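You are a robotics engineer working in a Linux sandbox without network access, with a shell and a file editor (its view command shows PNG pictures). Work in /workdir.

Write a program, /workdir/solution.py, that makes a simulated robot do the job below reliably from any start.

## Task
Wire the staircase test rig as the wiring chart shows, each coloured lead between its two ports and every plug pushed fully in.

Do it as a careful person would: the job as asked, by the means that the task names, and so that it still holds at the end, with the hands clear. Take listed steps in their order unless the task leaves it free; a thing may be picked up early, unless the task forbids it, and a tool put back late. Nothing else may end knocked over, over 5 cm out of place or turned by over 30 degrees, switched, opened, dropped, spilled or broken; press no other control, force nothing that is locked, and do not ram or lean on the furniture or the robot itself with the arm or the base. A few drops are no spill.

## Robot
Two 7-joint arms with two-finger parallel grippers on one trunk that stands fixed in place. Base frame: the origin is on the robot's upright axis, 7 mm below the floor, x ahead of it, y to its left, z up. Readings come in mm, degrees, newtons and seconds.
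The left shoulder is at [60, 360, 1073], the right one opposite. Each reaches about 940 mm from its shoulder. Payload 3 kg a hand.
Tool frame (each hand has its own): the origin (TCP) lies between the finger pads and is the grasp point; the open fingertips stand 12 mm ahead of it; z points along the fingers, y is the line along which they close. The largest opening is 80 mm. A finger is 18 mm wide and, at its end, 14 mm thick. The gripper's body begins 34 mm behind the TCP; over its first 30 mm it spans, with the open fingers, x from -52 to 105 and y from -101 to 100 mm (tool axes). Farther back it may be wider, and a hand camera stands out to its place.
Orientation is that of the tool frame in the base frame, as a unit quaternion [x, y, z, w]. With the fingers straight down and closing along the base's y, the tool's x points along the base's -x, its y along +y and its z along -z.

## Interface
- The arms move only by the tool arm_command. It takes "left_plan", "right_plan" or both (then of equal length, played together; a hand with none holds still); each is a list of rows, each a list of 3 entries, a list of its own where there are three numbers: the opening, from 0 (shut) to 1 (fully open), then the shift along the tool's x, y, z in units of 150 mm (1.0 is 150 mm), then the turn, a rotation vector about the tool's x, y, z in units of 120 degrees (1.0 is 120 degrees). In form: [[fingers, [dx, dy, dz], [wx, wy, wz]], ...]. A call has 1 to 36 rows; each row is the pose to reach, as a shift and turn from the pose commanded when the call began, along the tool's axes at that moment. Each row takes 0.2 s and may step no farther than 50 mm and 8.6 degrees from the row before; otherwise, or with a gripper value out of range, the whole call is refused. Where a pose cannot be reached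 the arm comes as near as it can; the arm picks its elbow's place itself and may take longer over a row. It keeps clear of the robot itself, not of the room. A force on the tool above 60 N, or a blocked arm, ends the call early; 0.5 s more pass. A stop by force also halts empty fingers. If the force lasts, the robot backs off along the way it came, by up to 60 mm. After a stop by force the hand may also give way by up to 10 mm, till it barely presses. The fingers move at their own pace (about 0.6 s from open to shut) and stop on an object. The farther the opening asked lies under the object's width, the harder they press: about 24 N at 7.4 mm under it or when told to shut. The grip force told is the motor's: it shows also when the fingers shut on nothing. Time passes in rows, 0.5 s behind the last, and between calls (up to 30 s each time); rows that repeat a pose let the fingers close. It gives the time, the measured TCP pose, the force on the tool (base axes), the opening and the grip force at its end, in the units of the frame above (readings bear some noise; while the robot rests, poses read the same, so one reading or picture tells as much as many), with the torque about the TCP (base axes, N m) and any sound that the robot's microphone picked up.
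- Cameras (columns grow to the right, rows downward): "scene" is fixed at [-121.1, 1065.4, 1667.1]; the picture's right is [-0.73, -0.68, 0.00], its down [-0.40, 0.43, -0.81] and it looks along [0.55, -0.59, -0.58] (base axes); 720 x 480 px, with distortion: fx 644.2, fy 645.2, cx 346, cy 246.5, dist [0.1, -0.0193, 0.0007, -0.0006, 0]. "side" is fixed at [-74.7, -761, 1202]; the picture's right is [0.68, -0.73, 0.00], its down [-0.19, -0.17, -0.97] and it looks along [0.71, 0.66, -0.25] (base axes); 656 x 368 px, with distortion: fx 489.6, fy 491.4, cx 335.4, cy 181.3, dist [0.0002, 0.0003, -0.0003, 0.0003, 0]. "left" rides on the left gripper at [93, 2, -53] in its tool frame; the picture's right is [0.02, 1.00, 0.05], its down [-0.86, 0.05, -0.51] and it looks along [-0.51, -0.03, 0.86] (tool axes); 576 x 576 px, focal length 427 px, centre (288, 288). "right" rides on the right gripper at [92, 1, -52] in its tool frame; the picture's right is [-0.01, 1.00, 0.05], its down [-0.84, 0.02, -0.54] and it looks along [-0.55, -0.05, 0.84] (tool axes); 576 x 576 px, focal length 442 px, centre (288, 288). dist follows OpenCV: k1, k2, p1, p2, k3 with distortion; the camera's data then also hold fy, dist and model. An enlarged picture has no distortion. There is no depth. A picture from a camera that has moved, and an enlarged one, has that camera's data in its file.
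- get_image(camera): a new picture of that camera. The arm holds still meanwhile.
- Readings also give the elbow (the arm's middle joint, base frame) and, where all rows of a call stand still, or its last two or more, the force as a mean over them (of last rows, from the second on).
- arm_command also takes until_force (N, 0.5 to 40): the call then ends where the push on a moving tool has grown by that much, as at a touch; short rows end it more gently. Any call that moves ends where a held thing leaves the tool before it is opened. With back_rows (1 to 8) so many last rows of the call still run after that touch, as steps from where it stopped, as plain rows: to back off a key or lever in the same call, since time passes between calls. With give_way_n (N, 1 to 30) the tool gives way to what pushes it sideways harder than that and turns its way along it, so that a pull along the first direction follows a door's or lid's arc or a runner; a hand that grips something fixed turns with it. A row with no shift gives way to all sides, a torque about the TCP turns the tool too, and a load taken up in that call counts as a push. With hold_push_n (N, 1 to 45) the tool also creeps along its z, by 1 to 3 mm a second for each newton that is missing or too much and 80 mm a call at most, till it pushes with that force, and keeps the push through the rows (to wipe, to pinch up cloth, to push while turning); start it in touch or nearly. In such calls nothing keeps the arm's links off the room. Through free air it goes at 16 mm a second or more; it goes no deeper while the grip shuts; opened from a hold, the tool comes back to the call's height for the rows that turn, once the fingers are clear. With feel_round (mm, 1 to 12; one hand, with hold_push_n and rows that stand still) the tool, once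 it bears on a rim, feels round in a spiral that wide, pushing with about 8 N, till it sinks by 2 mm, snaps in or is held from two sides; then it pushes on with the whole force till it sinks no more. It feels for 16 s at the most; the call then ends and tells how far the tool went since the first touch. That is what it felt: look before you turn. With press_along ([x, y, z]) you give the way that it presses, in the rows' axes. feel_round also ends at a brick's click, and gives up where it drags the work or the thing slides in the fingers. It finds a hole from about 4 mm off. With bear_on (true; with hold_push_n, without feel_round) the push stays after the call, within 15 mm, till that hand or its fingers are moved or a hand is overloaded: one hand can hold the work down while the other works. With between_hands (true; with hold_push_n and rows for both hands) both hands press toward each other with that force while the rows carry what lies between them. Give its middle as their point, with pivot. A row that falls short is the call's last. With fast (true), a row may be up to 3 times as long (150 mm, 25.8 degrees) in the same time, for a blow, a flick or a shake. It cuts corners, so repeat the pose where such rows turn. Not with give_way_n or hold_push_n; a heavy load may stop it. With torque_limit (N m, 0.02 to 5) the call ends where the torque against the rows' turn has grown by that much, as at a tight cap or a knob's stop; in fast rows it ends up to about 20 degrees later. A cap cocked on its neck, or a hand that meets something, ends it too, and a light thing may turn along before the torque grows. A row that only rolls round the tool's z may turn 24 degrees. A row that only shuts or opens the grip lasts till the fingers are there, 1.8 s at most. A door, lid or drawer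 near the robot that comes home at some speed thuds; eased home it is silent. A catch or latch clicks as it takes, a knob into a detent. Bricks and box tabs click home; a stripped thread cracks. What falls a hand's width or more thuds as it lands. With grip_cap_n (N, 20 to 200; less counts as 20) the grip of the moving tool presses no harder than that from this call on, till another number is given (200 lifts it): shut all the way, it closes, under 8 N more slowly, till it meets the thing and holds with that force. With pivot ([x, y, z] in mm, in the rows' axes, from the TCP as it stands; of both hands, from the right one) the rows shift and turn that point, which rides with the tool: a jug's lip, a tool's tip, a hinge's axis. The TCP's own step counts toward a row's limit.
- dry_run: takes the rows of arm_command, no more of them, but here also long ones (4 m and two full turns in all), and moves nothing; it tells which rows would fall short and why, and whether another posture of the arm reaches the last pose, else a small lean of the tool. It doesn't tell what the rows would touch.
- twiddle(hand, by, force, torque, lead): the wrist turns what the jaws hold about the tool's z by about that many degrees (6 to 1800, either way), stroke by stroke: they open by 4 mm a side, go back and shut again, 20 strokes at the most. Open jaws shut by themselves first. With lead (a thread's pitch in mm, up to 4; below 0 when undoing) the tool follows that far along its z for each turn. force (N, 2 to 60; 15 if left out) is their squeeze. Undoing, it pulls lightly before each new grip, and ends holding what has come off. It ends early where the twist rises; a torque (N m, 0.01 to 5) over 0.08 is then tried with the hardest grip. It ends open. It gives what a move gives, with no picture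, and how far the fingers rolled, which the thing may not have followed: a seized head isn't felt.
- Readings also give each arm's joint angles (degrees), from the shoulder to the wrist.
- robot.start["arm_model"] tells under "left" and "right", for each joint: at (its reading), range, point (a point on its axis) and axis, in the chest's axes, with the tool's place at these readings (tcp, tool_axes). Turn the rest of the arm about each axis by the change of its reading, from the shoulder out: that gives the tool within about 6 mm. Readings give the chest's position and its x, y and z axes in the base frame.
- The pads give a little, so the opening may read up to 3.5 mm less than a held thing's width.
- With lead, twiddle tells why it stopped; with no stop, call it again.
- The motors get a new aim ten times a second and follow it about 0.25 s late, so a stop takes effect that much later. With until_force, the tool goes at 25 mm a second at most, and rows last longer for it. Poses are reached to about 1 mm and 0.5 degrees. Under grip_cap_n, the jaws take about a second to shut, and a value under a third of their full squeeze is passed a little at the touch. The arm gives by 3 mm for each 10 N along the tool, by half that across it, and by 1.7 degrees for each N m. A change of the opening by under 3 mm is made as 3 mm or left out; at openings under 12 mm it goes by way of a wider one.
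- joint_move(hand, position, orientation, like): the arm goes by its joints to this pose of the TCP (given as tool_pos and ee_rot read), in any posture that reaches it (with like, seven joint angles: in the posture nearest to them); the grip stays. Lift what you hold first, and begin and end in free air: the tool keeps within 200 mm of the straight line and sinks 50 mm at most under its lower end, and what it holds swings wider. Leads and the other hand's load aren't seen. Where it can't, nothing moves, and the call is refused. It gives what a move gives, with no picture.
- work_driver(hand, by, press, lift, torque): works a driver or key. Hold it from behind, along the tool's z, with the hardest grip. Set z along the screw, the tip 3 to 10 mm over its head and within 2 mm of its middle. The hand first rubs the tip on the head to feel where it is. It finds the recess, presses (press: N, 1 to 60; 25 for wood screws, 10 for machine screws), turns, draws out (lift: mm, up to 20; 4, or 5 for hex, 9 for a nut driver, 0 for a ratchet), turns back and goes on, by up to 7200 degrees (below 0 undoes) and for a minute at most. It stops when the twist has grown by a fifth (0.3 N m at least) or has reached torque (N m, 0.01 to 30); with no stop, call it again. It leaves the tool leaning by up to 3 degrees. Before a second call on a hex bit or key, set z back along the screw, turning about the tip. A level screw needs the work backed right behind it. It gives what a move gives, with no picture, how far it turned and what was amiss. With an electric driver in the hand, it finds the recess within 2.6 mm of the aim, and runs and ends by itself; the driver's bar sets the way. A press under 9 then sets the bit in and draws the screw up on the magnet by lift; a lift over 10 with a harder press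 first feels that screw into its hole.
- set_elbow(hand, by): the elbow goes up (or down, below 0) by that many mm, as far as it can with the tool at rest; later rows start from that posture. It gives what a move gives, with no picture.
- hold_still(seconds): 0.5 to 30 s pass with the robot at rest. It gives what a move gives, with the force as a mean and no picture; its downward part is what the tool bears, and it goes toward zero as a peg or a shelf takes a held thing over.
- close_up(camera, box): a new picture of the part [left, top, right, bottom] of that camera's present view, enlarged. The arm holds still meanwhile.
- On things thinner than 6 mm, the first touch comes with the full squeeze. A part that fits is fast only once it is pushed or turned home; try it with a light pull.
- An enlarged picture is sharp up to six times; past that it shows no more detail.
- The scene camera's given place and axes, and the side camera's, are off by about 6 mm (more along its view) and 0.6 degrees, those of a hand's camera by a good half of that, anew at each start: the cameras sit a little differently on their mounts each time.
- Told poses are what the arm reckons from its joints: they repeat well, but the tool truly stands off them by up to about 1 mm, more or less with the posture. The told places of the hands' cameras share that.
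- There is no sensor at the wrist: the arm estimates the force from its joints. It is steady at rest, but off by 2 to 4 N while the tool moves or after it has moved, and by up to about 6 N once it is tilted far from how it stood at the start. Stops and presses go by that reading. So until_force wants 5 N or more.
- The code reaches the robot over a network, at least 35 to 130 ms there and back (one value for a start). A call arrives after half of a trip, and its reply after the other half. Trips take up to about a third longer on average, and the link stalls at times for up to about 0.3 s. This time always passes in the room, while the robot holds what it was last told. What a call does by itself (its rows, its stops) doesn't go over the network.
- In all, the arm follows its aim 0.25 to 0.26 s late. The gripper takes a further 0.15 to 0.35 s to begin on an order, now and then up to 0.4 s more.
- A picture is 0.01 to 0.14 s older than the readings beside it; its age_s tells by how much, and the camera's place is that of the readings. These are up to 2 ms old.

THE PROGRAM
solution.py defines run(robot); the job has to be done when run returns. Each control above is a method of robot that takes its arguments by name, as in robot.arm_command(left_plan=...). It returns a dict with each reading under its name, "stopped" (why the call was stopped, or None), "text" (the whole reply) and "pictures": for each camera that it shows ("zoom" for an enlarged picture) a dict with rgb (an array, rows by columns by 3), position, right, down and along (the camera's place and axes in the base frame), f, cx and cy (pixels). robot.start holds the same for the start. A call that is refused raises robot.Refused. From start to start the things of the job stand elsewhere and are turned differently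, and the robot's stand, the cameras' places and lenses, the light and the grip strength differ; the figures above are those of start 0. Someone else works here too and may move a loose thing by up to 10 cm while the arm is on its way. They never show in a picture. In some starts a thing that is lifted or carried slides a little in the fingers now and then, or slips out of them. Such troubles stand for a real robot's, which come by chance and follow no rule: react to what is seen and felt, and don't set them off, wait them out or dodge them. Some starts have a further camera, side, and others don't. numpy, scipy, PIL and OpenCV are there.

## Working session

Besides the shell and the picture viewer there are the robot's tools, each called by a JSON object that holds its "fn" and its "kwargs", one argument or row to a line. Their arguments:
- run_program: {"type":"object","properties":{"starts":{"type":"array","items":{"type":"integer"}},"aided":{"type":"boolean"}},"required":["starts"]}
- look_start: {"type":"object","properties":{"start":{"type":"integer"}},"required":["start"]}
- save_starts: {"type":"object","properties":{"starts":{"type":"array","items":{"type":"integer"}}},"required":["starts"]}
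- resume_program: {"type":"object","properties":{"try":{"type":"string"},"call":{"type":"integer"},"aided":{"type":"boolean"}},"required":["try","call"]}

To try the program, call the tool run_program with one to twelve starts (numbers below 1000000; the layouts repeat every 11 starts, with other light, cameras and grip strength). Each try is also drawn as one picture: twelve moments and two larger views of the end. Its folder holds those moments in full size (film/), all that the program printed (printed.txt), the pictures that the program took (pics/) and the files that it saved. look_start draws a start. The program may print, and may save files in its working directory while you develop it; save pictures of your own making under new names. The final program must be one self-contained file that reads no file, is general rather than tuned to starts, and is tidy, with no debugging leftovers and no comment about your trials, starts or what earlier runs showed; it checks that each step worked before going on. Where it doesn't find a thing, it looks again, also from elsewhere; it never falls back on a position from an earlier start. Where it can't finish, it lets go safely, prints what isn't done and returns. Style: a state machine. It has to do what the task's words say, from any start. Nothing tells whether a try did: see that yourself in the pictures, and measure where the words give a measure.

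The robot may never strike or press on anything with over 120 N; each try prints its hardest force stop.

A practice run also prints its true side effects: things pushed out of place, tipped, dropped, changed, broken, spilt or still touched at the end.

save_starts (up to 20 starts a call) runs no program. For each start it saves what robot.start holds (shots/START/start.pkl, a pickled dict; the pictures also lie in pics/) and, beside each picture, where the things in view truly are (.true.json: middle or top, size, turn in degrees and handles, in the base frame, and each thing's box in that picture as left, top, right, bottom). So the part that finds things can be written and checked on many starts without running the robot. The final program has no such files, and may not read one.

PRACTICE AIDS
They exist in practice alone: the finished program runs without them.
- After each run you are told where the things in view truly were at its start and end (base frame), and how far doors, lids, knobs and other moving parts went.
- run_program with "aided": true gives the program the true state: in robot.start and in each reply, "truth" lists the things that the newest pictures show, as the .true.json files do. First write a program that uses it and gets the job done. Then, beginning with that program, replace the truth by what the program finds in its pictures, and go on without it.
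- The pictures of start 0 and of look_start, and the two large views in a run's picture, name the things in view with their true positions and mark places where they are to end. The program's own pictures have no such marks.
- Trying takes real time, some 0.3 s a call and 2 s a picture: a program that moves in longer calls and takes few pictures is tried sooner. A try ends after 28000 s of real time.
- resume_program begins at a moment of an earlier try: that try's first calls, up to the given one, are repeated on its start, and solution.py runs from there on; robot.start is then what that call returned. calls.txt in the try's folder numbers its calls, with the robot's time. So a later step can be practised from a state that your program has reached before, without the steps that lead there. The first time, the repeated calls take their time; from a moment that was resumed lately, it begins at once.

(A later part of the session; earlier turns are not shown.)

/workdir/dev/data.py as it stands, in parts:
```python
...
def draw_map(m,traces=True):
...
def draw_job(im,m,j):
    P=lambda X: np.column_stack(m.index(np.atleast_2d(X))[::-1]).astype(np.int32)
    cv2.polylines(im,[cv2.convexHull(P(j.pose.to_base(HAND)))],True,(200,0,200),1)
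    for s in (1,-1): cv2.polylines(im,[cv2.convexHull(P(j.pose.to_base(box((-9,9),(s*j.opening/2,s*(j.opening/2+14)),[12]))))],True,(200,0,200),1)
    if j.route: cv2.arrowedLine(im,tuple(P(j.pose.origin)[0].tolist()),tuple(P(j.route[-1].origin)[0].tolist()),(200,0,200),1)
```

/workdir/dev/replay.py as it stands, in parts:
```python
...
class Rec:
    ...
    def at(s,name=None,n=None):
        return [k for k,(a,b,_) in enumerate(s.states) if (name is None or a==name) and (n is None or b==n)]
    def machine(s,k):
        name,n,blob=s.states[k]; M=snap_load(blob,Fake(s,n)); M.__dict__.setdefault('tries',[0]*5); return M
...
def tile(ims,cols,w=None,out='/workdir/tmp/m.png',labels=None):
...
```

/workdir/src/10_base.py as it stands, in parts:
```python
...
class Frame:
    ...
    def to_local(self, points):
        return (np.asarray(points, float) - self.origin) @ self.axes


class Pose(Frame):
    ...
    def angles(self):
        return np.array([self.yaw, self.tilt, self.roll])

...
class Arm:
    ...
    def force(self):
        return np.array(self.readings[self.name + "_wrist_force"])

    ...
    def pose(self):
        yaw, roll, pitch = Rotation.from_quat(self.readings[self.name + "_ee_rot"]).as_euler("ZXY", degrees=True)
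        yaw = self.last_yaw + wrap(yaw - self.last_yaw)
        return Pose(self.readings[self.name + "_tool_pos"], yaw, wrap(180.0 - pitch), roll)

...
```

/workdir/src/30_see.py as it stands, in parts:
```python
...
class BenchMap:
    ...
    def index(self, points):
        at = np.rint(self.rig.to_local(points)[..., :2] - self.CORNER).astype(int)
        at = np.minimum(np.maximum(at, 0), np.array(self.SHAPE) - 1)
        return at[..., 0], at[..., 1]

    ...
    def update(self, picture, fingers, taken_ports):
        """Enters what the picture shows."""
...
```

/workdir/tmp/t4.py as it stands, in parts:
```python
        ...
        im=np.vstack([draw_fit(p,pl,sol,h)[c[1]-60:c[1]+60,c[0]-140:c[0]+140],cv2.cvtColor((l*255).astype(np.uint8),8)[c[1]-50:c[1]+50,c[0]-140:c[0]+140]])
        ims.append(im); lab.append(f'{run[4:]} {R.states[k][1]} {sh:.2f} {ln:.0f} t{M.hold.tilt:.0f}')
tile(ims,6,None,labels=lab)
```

```bash
cd /workdir; cat > dev/log.py <<'E'
import sys,re
for d in sys.argv[1:]:
    out=[]
    for l in open(f'/workdir/runs/{d}/printed.txt'):
        l=re.sub(r' +',' ',l.strip()).replace('[ ','[').replace('. ',' ').replace('.]',']')
        m=re.match(r'\[(\d+) (\d+)s\] (\w+) ?(.*)',l)
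        if not l: continue
        if not m:
            out.append(' '+(l.replace('gap ','g') if l.startswith('gap') else re.sub(r'stopped in row (\d+) \(\w+ hand\): ',r'r\1 ',l).replace('the force on the tool changed by as much as was asked','force').split('; the commanded')[0][:150])); continue
        n,t,name,info=m.groups()
        if name=='approach': out.append(f"\n{n} "+info.replace(' left',' L').replace(' right',' R').replace(' 18]',']').replace('op ','o'))
        elif name=='insert': out.append(' t'+info.split()[3].split('.')[0])
        elif name in('aim','set_down','finish','inspect'): out.append(f' {name}@{n}')
        elif name not in('choose','check_seat','grip','survey','carry','calibrate','locate_rig','read_chart','drag','recover','report','push'): out.append(f' {name}@{n} {info}')
    print('==',d,''.join(out))
E
python3 dev/log.py 010_start{11,13,14,16}
```

```text
== 010_start11 
39 black plug L [75 460] [-25] o26 aim@49 t18 g0 0.0
65 black plug L [-3 403] [47] o26 aim@75 t14 g5 -0.0
91 brown cord L [-127 374] [-4 10] o20 -> [-165 490]
107 brown plug L [-86 360] [-31] o22 aim@116 t18 g2 -0.0
132 brown plug L [-69 337] [65] o26 aim@141 t17 g3 -0.6
157 blue plug R [34 -399] [-3] o26 aim@167 t18 g9 -0.0
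183 blue plug R [-22 -400] [-25] o26 aim@193 t11 g4 0.4
212 red cord R [-131 -340] [8 10] o20 -> [-135 -525]
228 red plug R [-91 -383] [67] o26 aim@237 t17 g8 0.4
253 red plug R [-52 -375] [-35] o26 aim@262 t17 g7 0.2 TROUBLE choose: no loose plug is in view and within reach | None TROUBLE choose: no loose plug is in view and within reach | None TROUBLE choose: no loose plug is in view and within reach | None TROUBLE choose: no loose plug is in view and within reach | None TROUBLE choose: no loose plug is in view and within reach | None TROUBLE choose: no loose plug is in view and within reach | None DEV STOP real 842
== 010_start13 
39 black plug L [15 465] [-27] o26 aim@48 t18 g0 3.0 g0 3.0 g0 3.0 TROUBLE survey: the left hand did not get where it was sent | None TROUBLE survey: the left hand did not get where it was sent | None TROUBLE survey: the left hand did not get where it was sent | None TROUBLE survey: the left hand did not get where it was sent | None TROUBLE survey: the left hand did not get where it was sent | None TROUBLE survey: the left hand did not get where it was sent | None DEV STOP real 175
== 010_start14 
39 black plug L [-21 457] [-33] o26 aim@48 t20 g0 0.2
64 black plug L [-10 453] [49] o26 aim@74 t18 g5 0.4
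89 brown cord L [-40 256] [-1 25] o30 -> [-165 350]
104 brown cord L [-94 302] [-7 10] o20 -> [-165 245]
120 brown plug L [-115 266] [21] o26 aim@129 t20 g2 0.8
145 brown cord L [-109 270] [43 10] o20 -> [-135 280]
161 brown cord L [-111 269] [59 10] o20 -> [-135 280]
177 brown plug R [-104 296] [49] o26 aim@187 t19 g3 1.0
203 yellow cord L [35 363] [1 10] o20 -> [-165 420]
220 yellow plug L [-25 395] [25] o26 TROUBLE grip: the hand met something, or lost what it held | r7 force
231 yellow plug L [-25 395] [25] o26 TROUBLE grip: the hand met something, or lost what it held | r7 force
242 yellow plug L [-44 424] [31] o26 aim@251 t18 g1 -0.0
267 yellow cord L [-74 302] [55 10] o20 -> [-105 280]
283 yellow cord L [-93 290] [69 10] o20 -> [-135 280]
299 yellow cord L [-115 279] [-101 10] o20 -> [-135 245]
315 yellow plug R [-141 293] [113] o26 aim@326 t17 g6 0.8
342 red cord R [-96 -349] [14 10] o20 -> [-165 -560]
358 blue cord R [30 -360] [30 10] o20 -> [-105 -490]
374 red cord R [-153 -484] [13 10] o30 -> [-45 -385]
390 red plug R [-29 -313] [63] o26 aim@399 t17 g8 0.8
415 red cord R [-136 -375] [-49 10] o20 -> [-165 -280]
431 red cord R [-169 -280] [-51 10] o20 -> [-165 -210]
447 red cord R [-155 -241] [-60 10] o20 -> [-105 -420]
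463 red cord R [-96 -412] [66 10] o46 -> [-165 -210]
479 blue plug R [18 -380] [-81] o26 aim@488 t18 g9 0.6
504 blue plug R [-58 -372] [-69] o26 aim@514 t18 g4 1.2 g4 1.2 g4 1.2 TROUBLE choose: no loose plug is in view and within reach | None
571 red plug R [-147 -261] [-47] o26 TROUBLE choose: no loose plug is in view and within reach | None
602 red plug R [-147 -260] [-47] o26 TROUBLE choose: no loose plug is in view and within reach | None TROUBLE choose: no loose plug is in view and within reach | None DEV STOP real 1453
== 010_start16 
39 brown cord L [-12 290] [-30 25] o30 -> [-165 350] TROUBLE survey: the left hand did not get where it was sent | None TROUBLE survey: the left hand did not get where it was sent | None TROUBLE survey: the left hand did not get where it was sent | None TROUBLE survey: the left hand did not get where it was sent | None TROUBLE survey: the left hand did not get where it was sent | None TROUBLE survey: the left hand did not get where it was sent | None DEV STOP real 104
```

```bash
cd /workdir && python3 dev/log.py 010_start{17,19} | cut -c1-420; cat > tmp/t9.py <<'E'
exec(open('/workdir/dev/replay.py').read())
for a in sys.argv[1:]:
    run,lo,hi=a.split(':'); R=Rec(run); M=R.machine(max(k for k,s in enumerate(R.states) if s[1]<=max(int(lo),35)))
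    for i in range(int(lo),min(int(hi),len(R.calls))):
        n,kw,r=R.calls[i]
        if n not in('arm_command','joint_move','set_elbow'): continue
        h='left' if 'left_plan' in kw or kw.get('hand')=='left' else 'right'
        if isinstance(r,str): print(i,r[:200]); continue
        A=M.arms[h]; A.readings.update(r); extra=r['text'].split('chest axes')[-1].split('\n',1)[-1][:160] if not r['stopped'] else r['stopped'][8:70]
        print(i,h[0],(M.rig.to_local(A.pose.origin)+[0,0,29]).round().astype(int).tolist(),A.pose.angles.round().astype(int).tolist(),'F',A.force.round().astype(int).tolist(),A.opening,np.round(r[h+'_joint angles']).astype(int).tolist(),extra if not extra.startswith(': [[') else '')
E
python3 tmp/t9.py 010_start16:49:57 010_start13:76:84
```

```text
== 010_start17 
39 black plug L [-8 482] [-5] o26 aim@49 t18 g0 0.4
65 black plug L [-30 450] [55] o26 aim@75 t16 g5 0.8
90 brown cord L [-105 259] [30 10] o20 -> [-165 490]
106 yellow cord L [-8 382] [9 10] o20 -> [-75 525]
122 brown cord L [-157 481] [-47 10] o20 -> [-165 280]
138 brown plug L [-109 362] [51] o19 TROUBLE grip: a finger came down on something | r4 force
150 brown plug L [-108 362] [51] o19 TROUBLE grip: a finger came down on something | r4 force
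162 yellow cord L [-56 506] [-49 10] o20 -> [-105 560]
178 yellow plug L [-11 468] [-11] o26 aim@188 t18 g1 0.2
204 yellow plug L [-67 433] [67] o26 aim@214 t17 g6 0.4
229 red cord R [-105 -210] [-31 10] o20 -> [-165 -455]
246 red cord R [-121 -412] [39 10] o20 -> [-165 -455]
262 red plug R [-93 -356] [31] o26 aim@271 t17 g8 -0.4
287 red plug R [-89 -392] [-63] o26 aim@296 t18 g7 0.2
312 blue cord R [19 -327] [126 10] o30 -> [-105 -350]
328 blue cord R [-44 -361] [-16 10] o20 -> [-105 -350]
344 blue cord R [-90 -354] [-10 10] o20 -> [-135 -315]
360 blue cord R [-158 -306] [-39 10] o30 -> [-165 -70]
376 blue cord R [-179 -3] [-6 10] o22 -> [-165 140]
392 blue plug R [-167 63] [93] o19
398 blue cord R [-167 81] [94 10] o20 -> [-165 245]
400 blue plug L [-167 7] [-91] o19
407 brown cord L [-147 306] [52 10] o20 -> [-165 245]
423 brown plug L [-93 342] [77] o26 aim@432 t18 g2 1.0
448 brown plug R [-140 307] [63] o26 aim@458 t18 g3 0.2
473 blue cord R [-164 16] [95 10] o20 -> [-165 -35]
475 blue cord R [-167 50] [85 10] o20 -> [-165 280]
498 blue plug R [-165 307] [91] o26
505 blue cord L [-167 253] [-96 10] o20 -> [-105 280]
522 blue cord L [-31 336] [32 10] o12 -> [15 420]
538 blue cord L [-7 434] [-107 10] o12 -> [45 525]
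554 blue plug L [-47 404] [-135] o26 aim@564 t14 g4 0.6
582 blue cord L [-85 202] [37 25] o30 -> [-135 245]
598 blue plug R [-141 238] [35] o26 TROUBLE grip: the fingers closed to 15.7 mm | None
615 blue plug R [-140 242] [35] o26 TROUBLE grip: the fingers closed to 15.7 mm | None
631 blue cord L [-171 222] [30 10] o20 -> [-165 210]
648 blue plug R [-142 230] [41] o26 TROUBLE grip: the fingers closed to 14.1 mm | None
665 blue plug R [-140 233] [41] o26 TROUBLE grip: the fingers closed to 14.7 mm | None DEV STOP real 1565
== 010_start19 
39 yellow plug L [75 381] [7] o26 aim@49 t17 g1 0.4
65 yellow plug L [50 391] [39] o26 set_down@73
80 yellow plug L [-124 7] [-93] o26 set_down@88
94 yellow cord R [-107 11] [-60 25] o30 -> [-135 -35]
111 yellow cord R [-93 42] [-45 25] o30 -> [-165 105]
127 brown cord L [0 276] [-111 25] o20 -> [-165 490]
143 black cord L [45 422] [-27 10] o20 -> [-45 560]
145 black cord L [45 420] [-21 10] o20 -> [-75 560]
161 brown cord L [-34 484] [-30 10] o30 -> [-105 420]
167 black plug L [35 452] [-33] o26 aim@176 t18 g0 0.4
192 black cord L [-92 383] [69 10] o20 -> [-165 245]
208 black cord L [-170 284] [-2 10] o38 -> [-165 140]
224 brown plug L [-133 291] [65] o26 aim@233 set_down@236
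245 black plug R [-136 244] [45] o22 aim@255 t19 g5 0.4
271 brown cord L [-105 236] [-68 10] o46 -> [-75 315]
274 blue plug R [101 -421] [-17] o26 aim@285 t20 g9 -0.0
301 blue plug R [61 -418] [-39] o26
307 blue plug R [62 -417] [-37] o26 aim@317 t20 g4 0.4
333 red cord R [67 -383] [40 10] o20 -> [-15 -560]
356 red plug R [52 -418] [49] o22 aim@367 t18 g8 0.6
383 red plug R [37 -397] [-47] o26 aim@393 t18 g7 0.4
409 yellow cord L [-128 122] [67 10] o46 -> [-135 385]
412 yellow cord L [-140 144] [-52 10] o20 -> [-165 245]
428 yellow cord L [-145 219] [-41 10] o30 -> [-135 350]
430 yellow cord L [-129 198] [69 10] o30 -> [-135 105]
432 brown cord L [-104 247] [49 25] o20 -> [-135 280]
448 brown plug L [-150 11] [-81] o26
454 brown plug L [-150 10] [-81] o26
460 brown cord R [-157 42] [73 10] o22 -> [-135 35]
477 yellow plug L [-116 172] [-93] o19
484 yellow cord L [-135 247] [-57 10] o20 -> [-165 280]
500 yellow cord L [-127 237] [-91 10] o20 -> [-105 245] TROUBLE grip: the fingers closed to 0.0 mm | None
515 yellow cord L [-128 219] [-102 10] o20 -> [-135 245] TROUBLE grip: the fingers closed to 0.0 mm | None
530 yellow cord L [-128 251] [-60 10] o22 -> [-135 280]
532 yellow cord L [-120 216] [-99 10] o20 -> [-135 245]
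538 brown plug L [-100 280] [11] o26
544 brown plug L [-101 279] [11] o26
550 yellow cord L [-128 250] [-59 10] o22 -> [-105 245]
552 yellow cord R [-120 228] [93 10] o20 -> [-165 210]
559 yellow cord L [-134 244] [-99 10] o20 -> [-105 245]
562 yellow cord L [-133 249] [-59 10] o22 -> [-135 280]
564 yellow cord L [-122 248] [-85 10] o12 -> [-165 245]
570 brown plug L [-135 10] [-83] o26
572 brown cord L [-174 100] [-25 10] o22 -> [-165 210]
588 yellow cord L [-110 247] [-93 10] o20 -> [-165 245] TROUBLE survey: the left hand did not get where it was sent | r8 the force on the tool passed its limit at 77 N (the readings are from after the stop) TROUBLE recover: the left hand did not get where it was sent | r3 the force on the tool passed its limit at 88 N (the readings are from after the stop TROUBLE recover: the left hand did not get where it was sent |
610 brown plug L [-145 122] [-63] o26 aim@619 t18 g2 0.8 TROUBLE choose: no loose plug is in view and within reach | None DEV STOP real 1596
49 l [-165, 351, 16] [-22, 0, 0] F [0, 1, -1] 10.9 [14, 35, 6, 123, -9, 22, 6] 
50 l [-165, 351, 129] [-22, 0, 0] F [0, 1, -1] 10.9 [11, 20, 10, 126, -6, 34, 3] 
51 l [-111, 79, 290] [-9, -22, 0] F [1, 1, 1] 79.8 [34, 60, 14, 30, 0, 109, 34] 
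52 l [-337, 638, 316] [0, 0, 0] F [0, 0, -1] 79.8 [-4, -24, -11, 146, -6, 57, -11] 
53 l [-116, 78, 299] [-8, -23, 0] F [1, 1, 0] 79.8 [34, 62, 15, 25, 0, 113, 35] 
54 l [-338, 637, 315] [0, 0, 0] F [0, 1, -1] 79.8 [-6, -24, -10, 146, -5, 58, -12] 
55 l [-117, 77, 299] [-8, -23, 0] F [2, 0, 1] 79.8 [34, 63, 16, 24, -1, 113, 36] 
56 l [-334, 639, 315] [0, 0, 0] F [0, -2, 0] 79.8 [-6, -23, -9, 146, -4, 57, -13] 
76 l [-49, 193, 35] [-7, 10, 0] F [0, 2, -1] 5.1 [32, 48, -5, 95, 0, 28, 22] 
77 l [-49, 192, 35] [-7, 10, 0] F [-5, 6, 2] 5.1 [32, 48, -5, 94, 0, 28, 22] in row 13 (left hand): the force on the tool changed by as muc
78 l [-49, 192, 35] [-7, 10, 0] F [-1, 1, -1] 22.1 [32, 48, -5, 94, 0, 28, 22] 
79 l [-49, 192, 128] [-7, 10, 0] F [0, 0, -2] 22.1 [32, 38, -5, 98, -1, 35, 22] 
81 r [-222, -340, 311] [0, 0, 0] F [1, 2, -1] 79.9 [16, -27, -30, 146, -16, 59, -3] 
82 l [-109, 67, 300] [-8, -23, 0] F [-1, 0, -3] 79.9 [34, 62, 4, 24, 8, 114, 31] 
83 l [-344, 592, 310] [0, 0, 0] F [-1, 2, -2] 79.9 [5, -25, -20, 146, -10, 58, -8] 
```

```bash
cd /workdir && cat > dev/maps.py <<'E'
exec(open('/workdir/dev/replay.py').read())
# usage: maps.py cols run:lo:hi ... : the map and the plan at each approach
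ims=[];lab=[]
for a in sys.argv[2:]:
    run,lo,hi,*name=a.split(':'); R=Rec(run)
    for k in R.at(name[0] if name else 'approach'):
        if not int(lo)<=R.states[k][1]<int(hi): continue
        M=R.machine(k); im=draw_map(M.map); j=M.job
        if not name: draw_job(im,M.map,j); c=int(np.clip(M.map.index(j.pose.origin)[1],240,1400)); im=im[20:420,c-240:c+240]
        ims.append(im); lab.append(f'{run[4:]} {R.states[k][1]}')
tile(ims,int(sys.argv[1]),1920//int(sys.argv[1]) if int(sys.argv[1])>1 else 1200,labels=lab)
E
python3 dev/maps.py 6 010_start14:89:121 010_start14:145:178 010_start14:267:316 010_start14:342:391 010_start14:415:464 010_start17:312:393
```

```text
(no output)
```

View /workdir/tmp/m.png

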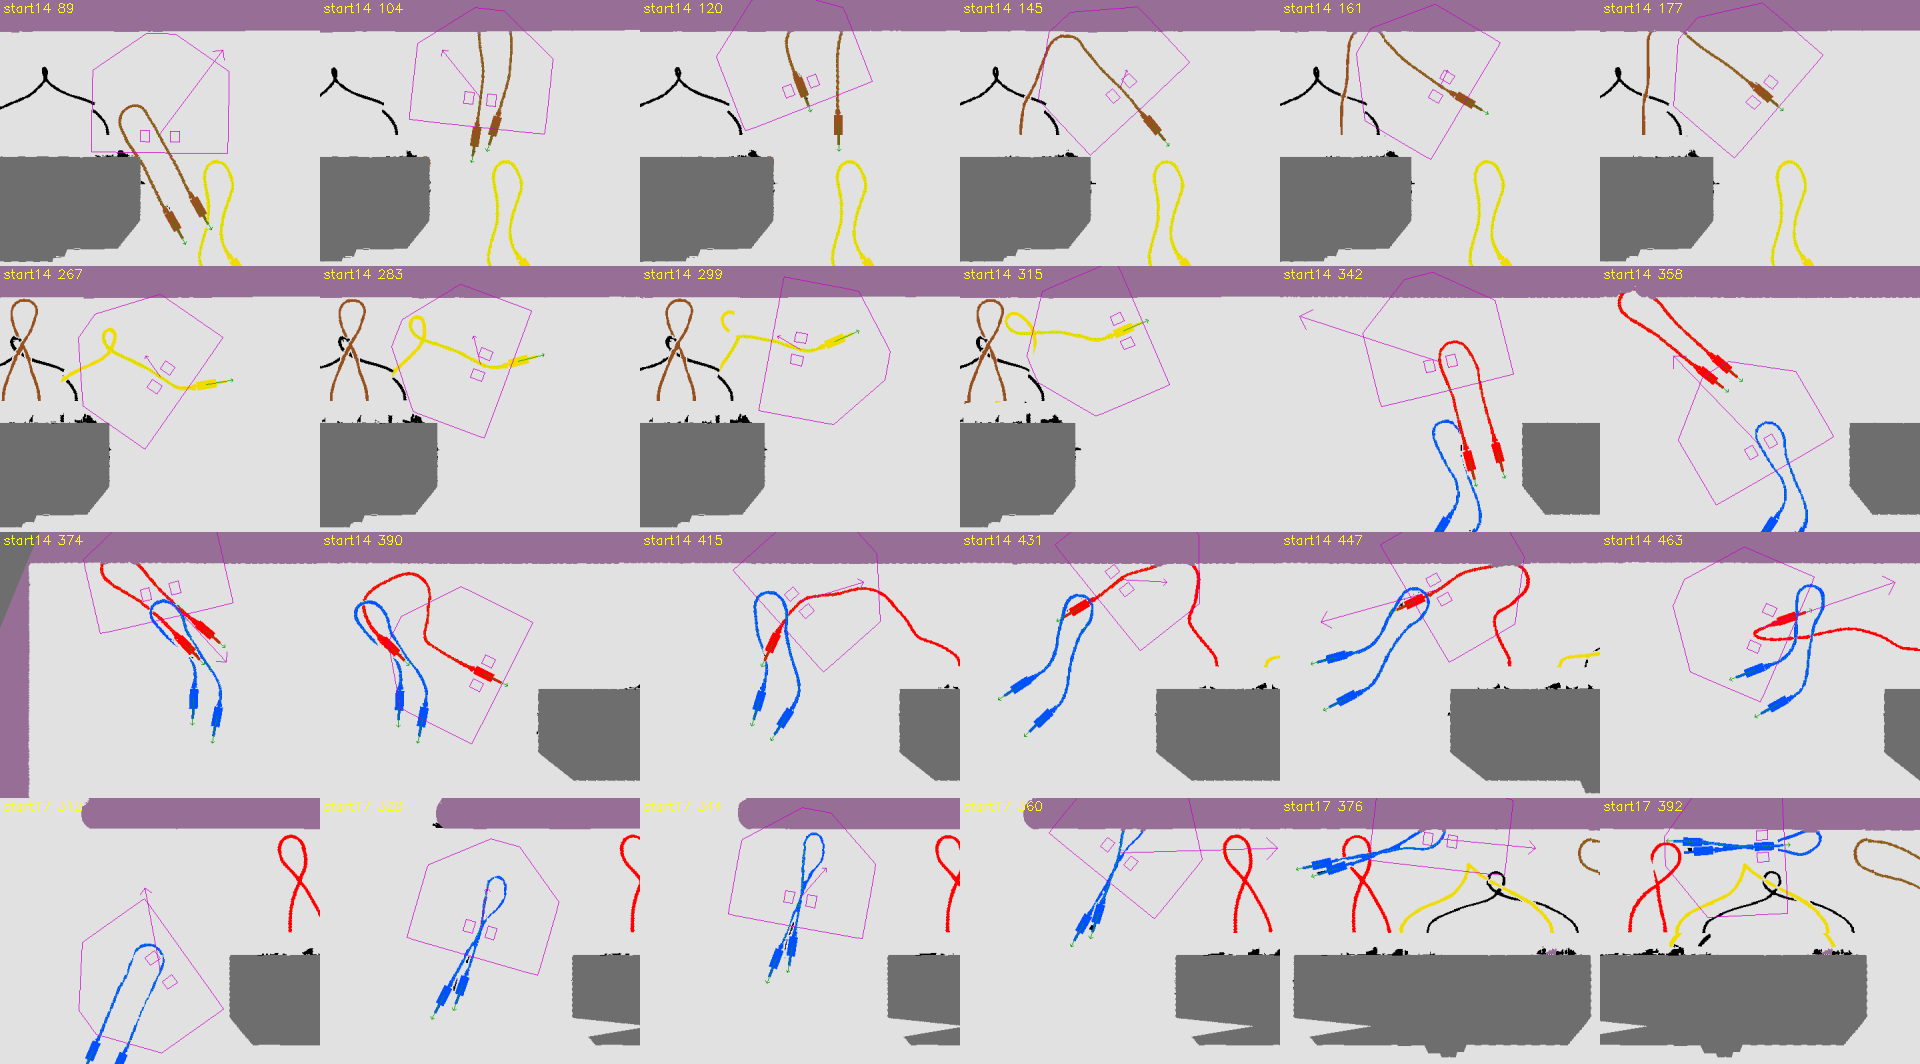

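```bash
cd /workdir && wc -l src/* dev/* && cat src/10_base.py
```

```text
  273 src/10_base.py
  113 src/20_rig.py
   34 src/25_chart.py
  267 src/30_see.py
  234 src/40_plan.py
  423 src/50_machine.py
   53 dev/base.py
    5 dev/build.sh
   27 dev/data.py
   15 dev/log.py
    3 dev/log.sh
   11 dev/maps.py
   11 dev/mont.py
    7 dev/pics.py
   42 dev/ports0.py
   58 dev/replay.py
   37 dev/survey.py
   69 dev/tail.py
 1682 total
import itertools

import cv2
import numpy as np
from scipy import ndimage, optimize
from scipy.spatial.transform import Rotation

SIDE = {"left": 1, "right": -1}
OTHER = {"left": "right", "right": "left"}
UP = np.array([0.0, 0.0, 1.0])

# The robot (mm, degrees).
SHOULDER = np.array([60.0, 360.0, 1073.0])
FULL_OPENING = 80.0
FINGER_TIP, FINGER_HALF_WIDTH, FINGER_THICKNESS = 12.0, 9.0, 14.0
WRIST_BACK, WRIST_ASIDE, WRIST_REACH = 207.0, 88.0, 695.0
TWIST_MIDDLE, TWIST_REACH = -45.0, 150.0

# The rig at scale 1. Its frame: origin amid the ports, x into the face, y to the left, z up.
PORT_Y = np.array([191.0, 153.0, 115.0, 63.7, 25.7, -25.7, -63.7, -101.7, -153.0, -191.0])
PORT_HEIGHT = 29.0
DISC_RADIUS = 7.3
RING_RADII = (2.3, 2.9)
RIG_DEPTH, RIG_HALF_LENGTH = 88.0, 223.0
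RIG_HEIGHT, ROCKER_HEIGHT, BRACKET_HEIGHT = 70.0, 88.0, 8.0
BENCH_GUESS = 740.0

# A lead at scale 1. A plug's frame: origin where the pin leaves the body, x along the pin.
PIN, BODY, BOOT = 15.0, 29.4, 10.5
HALF_BODY, BODY_ROUNDING, BOOT_RADII, CORD_RADIUS = 6.0, 2.4, (4.2, 2.6), 1.8
CORD_LENGTH = 330.0

# What a pixel or a cell of the bench map shows: a lead's colour (its index) or one of the rest.
COLOURS = ("brown", "black", "yellow", "red", "blue")
BROWN, BLACK, YELLOW, RED, BLUE, FREE, BLOCKED, UNSEEN = range(8)


class Trouble(Exception):
    """A step did not work out."""


def heading(yaw, pitch=0.0):
    yaw, pitch = np.radians([yaw, pitch])
    return np.array([np.cos(yaw) * np.cos(pitch), np.sin(yaw) * np.cos(pitch), np.sin(pitch)])


def yaw_of(vector):
    return float(np.degrees(np.arctan2(vector[1], vector[0])))


def wrap(angle):
    return (angle + 180.0) % 360.0 - 180.0


def box(*ranges):
    """The corners of a box, or the points of a grid."""
    return np.array(list(itertools.product(*ranges)), float)


def disc_kernel(radius):
    size = 2 * int(round(radius)) + 1
    return cv2.getStructuringElement(cv2.MORPH_ELLIPSE, (size, size))


def grown(mask, radius):
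    return cv2.dilate(mask.astype(np.uint8), disc_kernel(radius)) > 0


def distance_to(mask):
    return cv2.distanceTransform((~mask).astype(np.uint8), cv2.DIST_L2, 5)


class Frame:
    """A place and three axes (the columns of a matrix) in the base frame."""

    def __init__(self, origin, axes):
        self.origin = np.array(origin, float)
        self.axes = np.array(axes, float)

    @staticmethod
    def pointing(origin, yaw, pitch=0.0):
        return Frame(origin, Rotation.from_euler("ZY", [yaw, -pitch], degrees=True).as_matrix())

    def to_base(self, local):
        return self.origin + np.asarray(local, float) @ self.axes.T

    def to_local(self, points):
        return (np.asarray(points, float) - self.origin) @ self.axes


class Pose(Frame):
    """A tool pose: fingers down, camera behind, facing `yaw`, the fingertips swung ahead by `tilt`."""

    def __init__(self, origin, yaw, tilt=0.0, roll=0.0):
        turn = Rotation.from_euler("ZXY", [yaw, roll, 180.0 - tilt], degrees=True)
        super().__init__(origin, turn.as_matrix())
        self.yaw, self.tilt, self.roll = yaw, tilt, roll

    @property
    def angles(self):
        return np.array([self.yaw, self.tilt, self.roll])

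    def shifted(self, by):
        return Pose(self.origin + by, *self.angles)

    def at_height(self, z):
        return self.shifted((z - self.origin[2]) * UP)

    def towards(self, goal, step, turn=8.0):
        """Evenly spaced poses up to the goal."""
        shift, swing = goal.origin - self.origin, goal.angles - self.angles
        count = int(np.ceil(max(np.linalg.norm(shift) / step, np.linalg.norm(swing) / turn)))
        return [Pose(self.origin + shift * k / count, *(self.angles + swing * k / count))
                for k in range(1, count + 1)]


class Picture(Frame):
    """A hand camera's picture; `mount` corrects the told place (mm) and axes (degrees)."""

    def __init__(self, data, mount):
        told = np.column_stack([data["right"], data["down"], data["along"]])
        super().__init__(data["position"] + told @ mount[:3],
                         told @ Rotation.from_rotvec(mount[3:], degrees=True).as_matrix())
        self.data, self.rgb, self.f = data, data["rgb"], data["f"]
        self.centre = np.array([data["cx"], data["cy"]]) - 0.5

    def project(self, points):
        local = self.to_local(points)
        return self.centre + self.f * local[..., :2] / np.maximum(local[..., 2:], 1.0)

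    def on_plane(self, pixels, point, normal=UP):
        flat = (np.asarray(pixels, float) - self.centre) / self.f
        rays = flat @ self.axes[:, :2].T + self.axes[:, 2]
        return self.origin + rays * ((point - self.origin) @ normal / (rays @ normal))[..., None]

    def resample(self, image, points, outside=0):
        """The image's values at a grid of points in space."""
        pixels = np.clip(self.project(points), -1e4, 1e4).astype(np.float32)
        return cv2.remap(image, pixels, None, cv2.INTER_LINEAR, borderValue=outside)

    def covering(self, *solids):
        """A mask of the pixels that convex solids, given by their corners, cover."""
        mask = np.zeros(self.rgb.shape[:2], np.uint8)
        for corners in solids:
            ahead = self.to_local(corners)[:, 2] > 10
            if not ahead.all():
                corners = np.concatenate([np.linspace(a, b, 30) for a, b in itertools.combinations(corners, 2)])
                corners = corners[self.to_local(corners)[:, 2] > 10]
            if len(corners):
                cv2.fillConvexPoly(mask, cv2.convexHull(self.project(corners).round().astype(np.int32)), 1)
        return mask > 0

    def grey(self):
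        return self.rgb.astype(np.float32).mean(axis=2)


class Arm:
    """One arm with its gripper and camera, and the rig's place as this arm finds it."""

    def __init__(self, robot, name, readings):
        self.robot, self.name, self.readings = robot, name, readings
        self.side = SIDE[name]
        self.shoulder = SHOULDER * [1, self.side, 1]
        self.rig, self.mount = None, np.zeros(6)
        self.asked_opening = FULL_OPENING
        self.last_yaw = 0.0
        self.first_picture, self.first_pose = robot.start["pictures"][name], self.pose

    def call(self, control, **arguments):
        reply = getattr(self.robot, control)(**arguments)
        self.readings.update(reply)
        return reply

    @property
    def opening(self):
        return self.readings[self.name + "_opening"]

    @property
    def force(self):
        return np.array(self.readings[self.name + "_wrist_force"])

    @property
    def pose(self):
        yaw, roll, pitch = Rotation.from_quat(self.readings[self.name + "_ee_rot"]).as_euler("ZXY", degrees=True)
        yaw = self.last_yaw + wrap(yaw - self.last_yaw)
        return Pose(self.readings[self.name + "_tool_pos"], yaw, wrap(180.0 - pitch), roll)

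    def unwound(self, origin, yaw):
        """The same yaw, counted from the middle of the last joint's range."""
        middle = yaw_of(origin - self.shoulder) + self.side * TWIST_MIDDLE
        return middle + wrap(yaw - middle)

    def reaches(self, pose):
        x, y, z = pose.to_local(self.shoulder)
        twist = self.side * (pose.yaw - yaw_of(pose.origin - self.shoulder))
        return (np.hypot(np.hypot(x, y) - WRIST_ASIDE, z + WRIST_BACK) < WRIST_REACH
                and abs(twist - TWIST_MIDDLE) < TWIST_REACH)

    def is_at(self, pose):
        turn = Rotation.from_matrix(self.pose.axes.T @ pose.axes).magnitude()
        return np.linalg.norm(self.pose.origin - pose.origin) < 5 and np.degrees(turn) < 3

    def rows(self, poses):
        here = self.pose
        return [[self.asked_opening / FULL_OPENING, (here.to_local(pose.origin) / 150.0).tolist(),
                 (Rotation.from_matrix(here.axes.T @ pose.axes).as_rotvec(degrees=True) / 120.0).tolist()]
                for pose in poses]

    def path(self, goals, step, turn):
        poses = [self.pose]
        for goal in goals:
            poses += poses[-1].towards(goal, step, turn)
        return poses[1:] or poses

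    def move(self, *goals, step=40.0, turn=7.0, **options):
        """Goes through the poses in straight lines. Gives why it was stopped, or None."""
        poses = self.path(goals, step, turn)
        for first in range(0, len(poses), 36):
            part = poses[first:first + 36]
            reply = self.call("arm_command", **{self.name + "_plan": self.rows(part)}, **options)
            here = self.pose
            self.last_yaw = min(part, key=lambda pose: abs(wrap(pose.yaw - here.yaw))).yaw
            if reply["stopped"]:
                return reply["stopped"]
        return None

    def can_follow(self, *goals):
        reply = self.robot.dry_run(**{self.name + "_plan": self.rows(self.path(goals, 150.0, 30.0)[:36])})
        return "fall short" not in reply["text"]

    def set_fingers(self, opening):
        self.asked_opening = opening
        self.move(self.pose)
        return self.opening

    def view_from(self, pose):
        """The camera's geometry with the tool at that pose."""
        data = dict(self.first_picture)
        data["position"] = pose.to_base(self.first_pose.to_local(data["position"]))
        for axis in ("right", "down", "along"):
            data[axis] = pose.axes @ self.first_pose.axes.T @ data[axis]
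        return Picture(data, self.mount)

    def viewpoint(self, eye, target, below=0.0):
        """The pose whose camera, at `eye`, has the target `below` degrees under the picture's middle."""
        upright = self.view_from(Pose(np.zeros(3), 0.0))
        lean = np.degrees(np.arctan2(upright.axes[0, 2], -upright.axes[2, 2]))
        sight = np.asarray(target, float) - eye
        pose = Pose(eye, yaw_of(sight), np.degrees(np.arctan2(np.hypot(*sight[:2]), -sight[2])) - lean - below)
        return pose.shifted(eye - self.view_from(pose).origin)

    def look(self):
        return Picture(self.call("get_image", camera=self.name)["pictures"][self.name], self.mount)

    def look_closer(self, point, radius):
        """An enlarged picture of what lies within `radius` of a point."""
        view = self.view_from(self.pose)
        size = view.rgb.shape[0]
        half = int(np.clip(view.f * radius / view.to_local(point)[2], size / 12, size / 2))
        col, row = np.clip(view.project(point), half, size - half).astype(int).tolist()
        reply = self.call("close_up", camera=self.name, box=[col - half, row - half, col + half, row + half])
        return Picture(reply["pictures"]["zoom"], self.mount)

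    def fingers(self, margin):
        """Convex solids round the fingers as they stand."""
        inner, wide = self.opening / 2 - margin, FINGER_HALF_WIDTH + margin
        outer = self.opening / 2 + FINGER_THICKNESS + margin
        tip = box((-wide, wide), (inner, outer), (-10, FINGER_TIP + margin))
        root = np.vstack([box((-wide, wide), (inner, outer), [-5]),
                          box((-wide - 2, wide + 2), (inner, outer + 13), (-20, -45))])
        return [self.pose.to_base(solid * [1, side, 1]) for solid in (tip, root) for side in (1, -1)]
```

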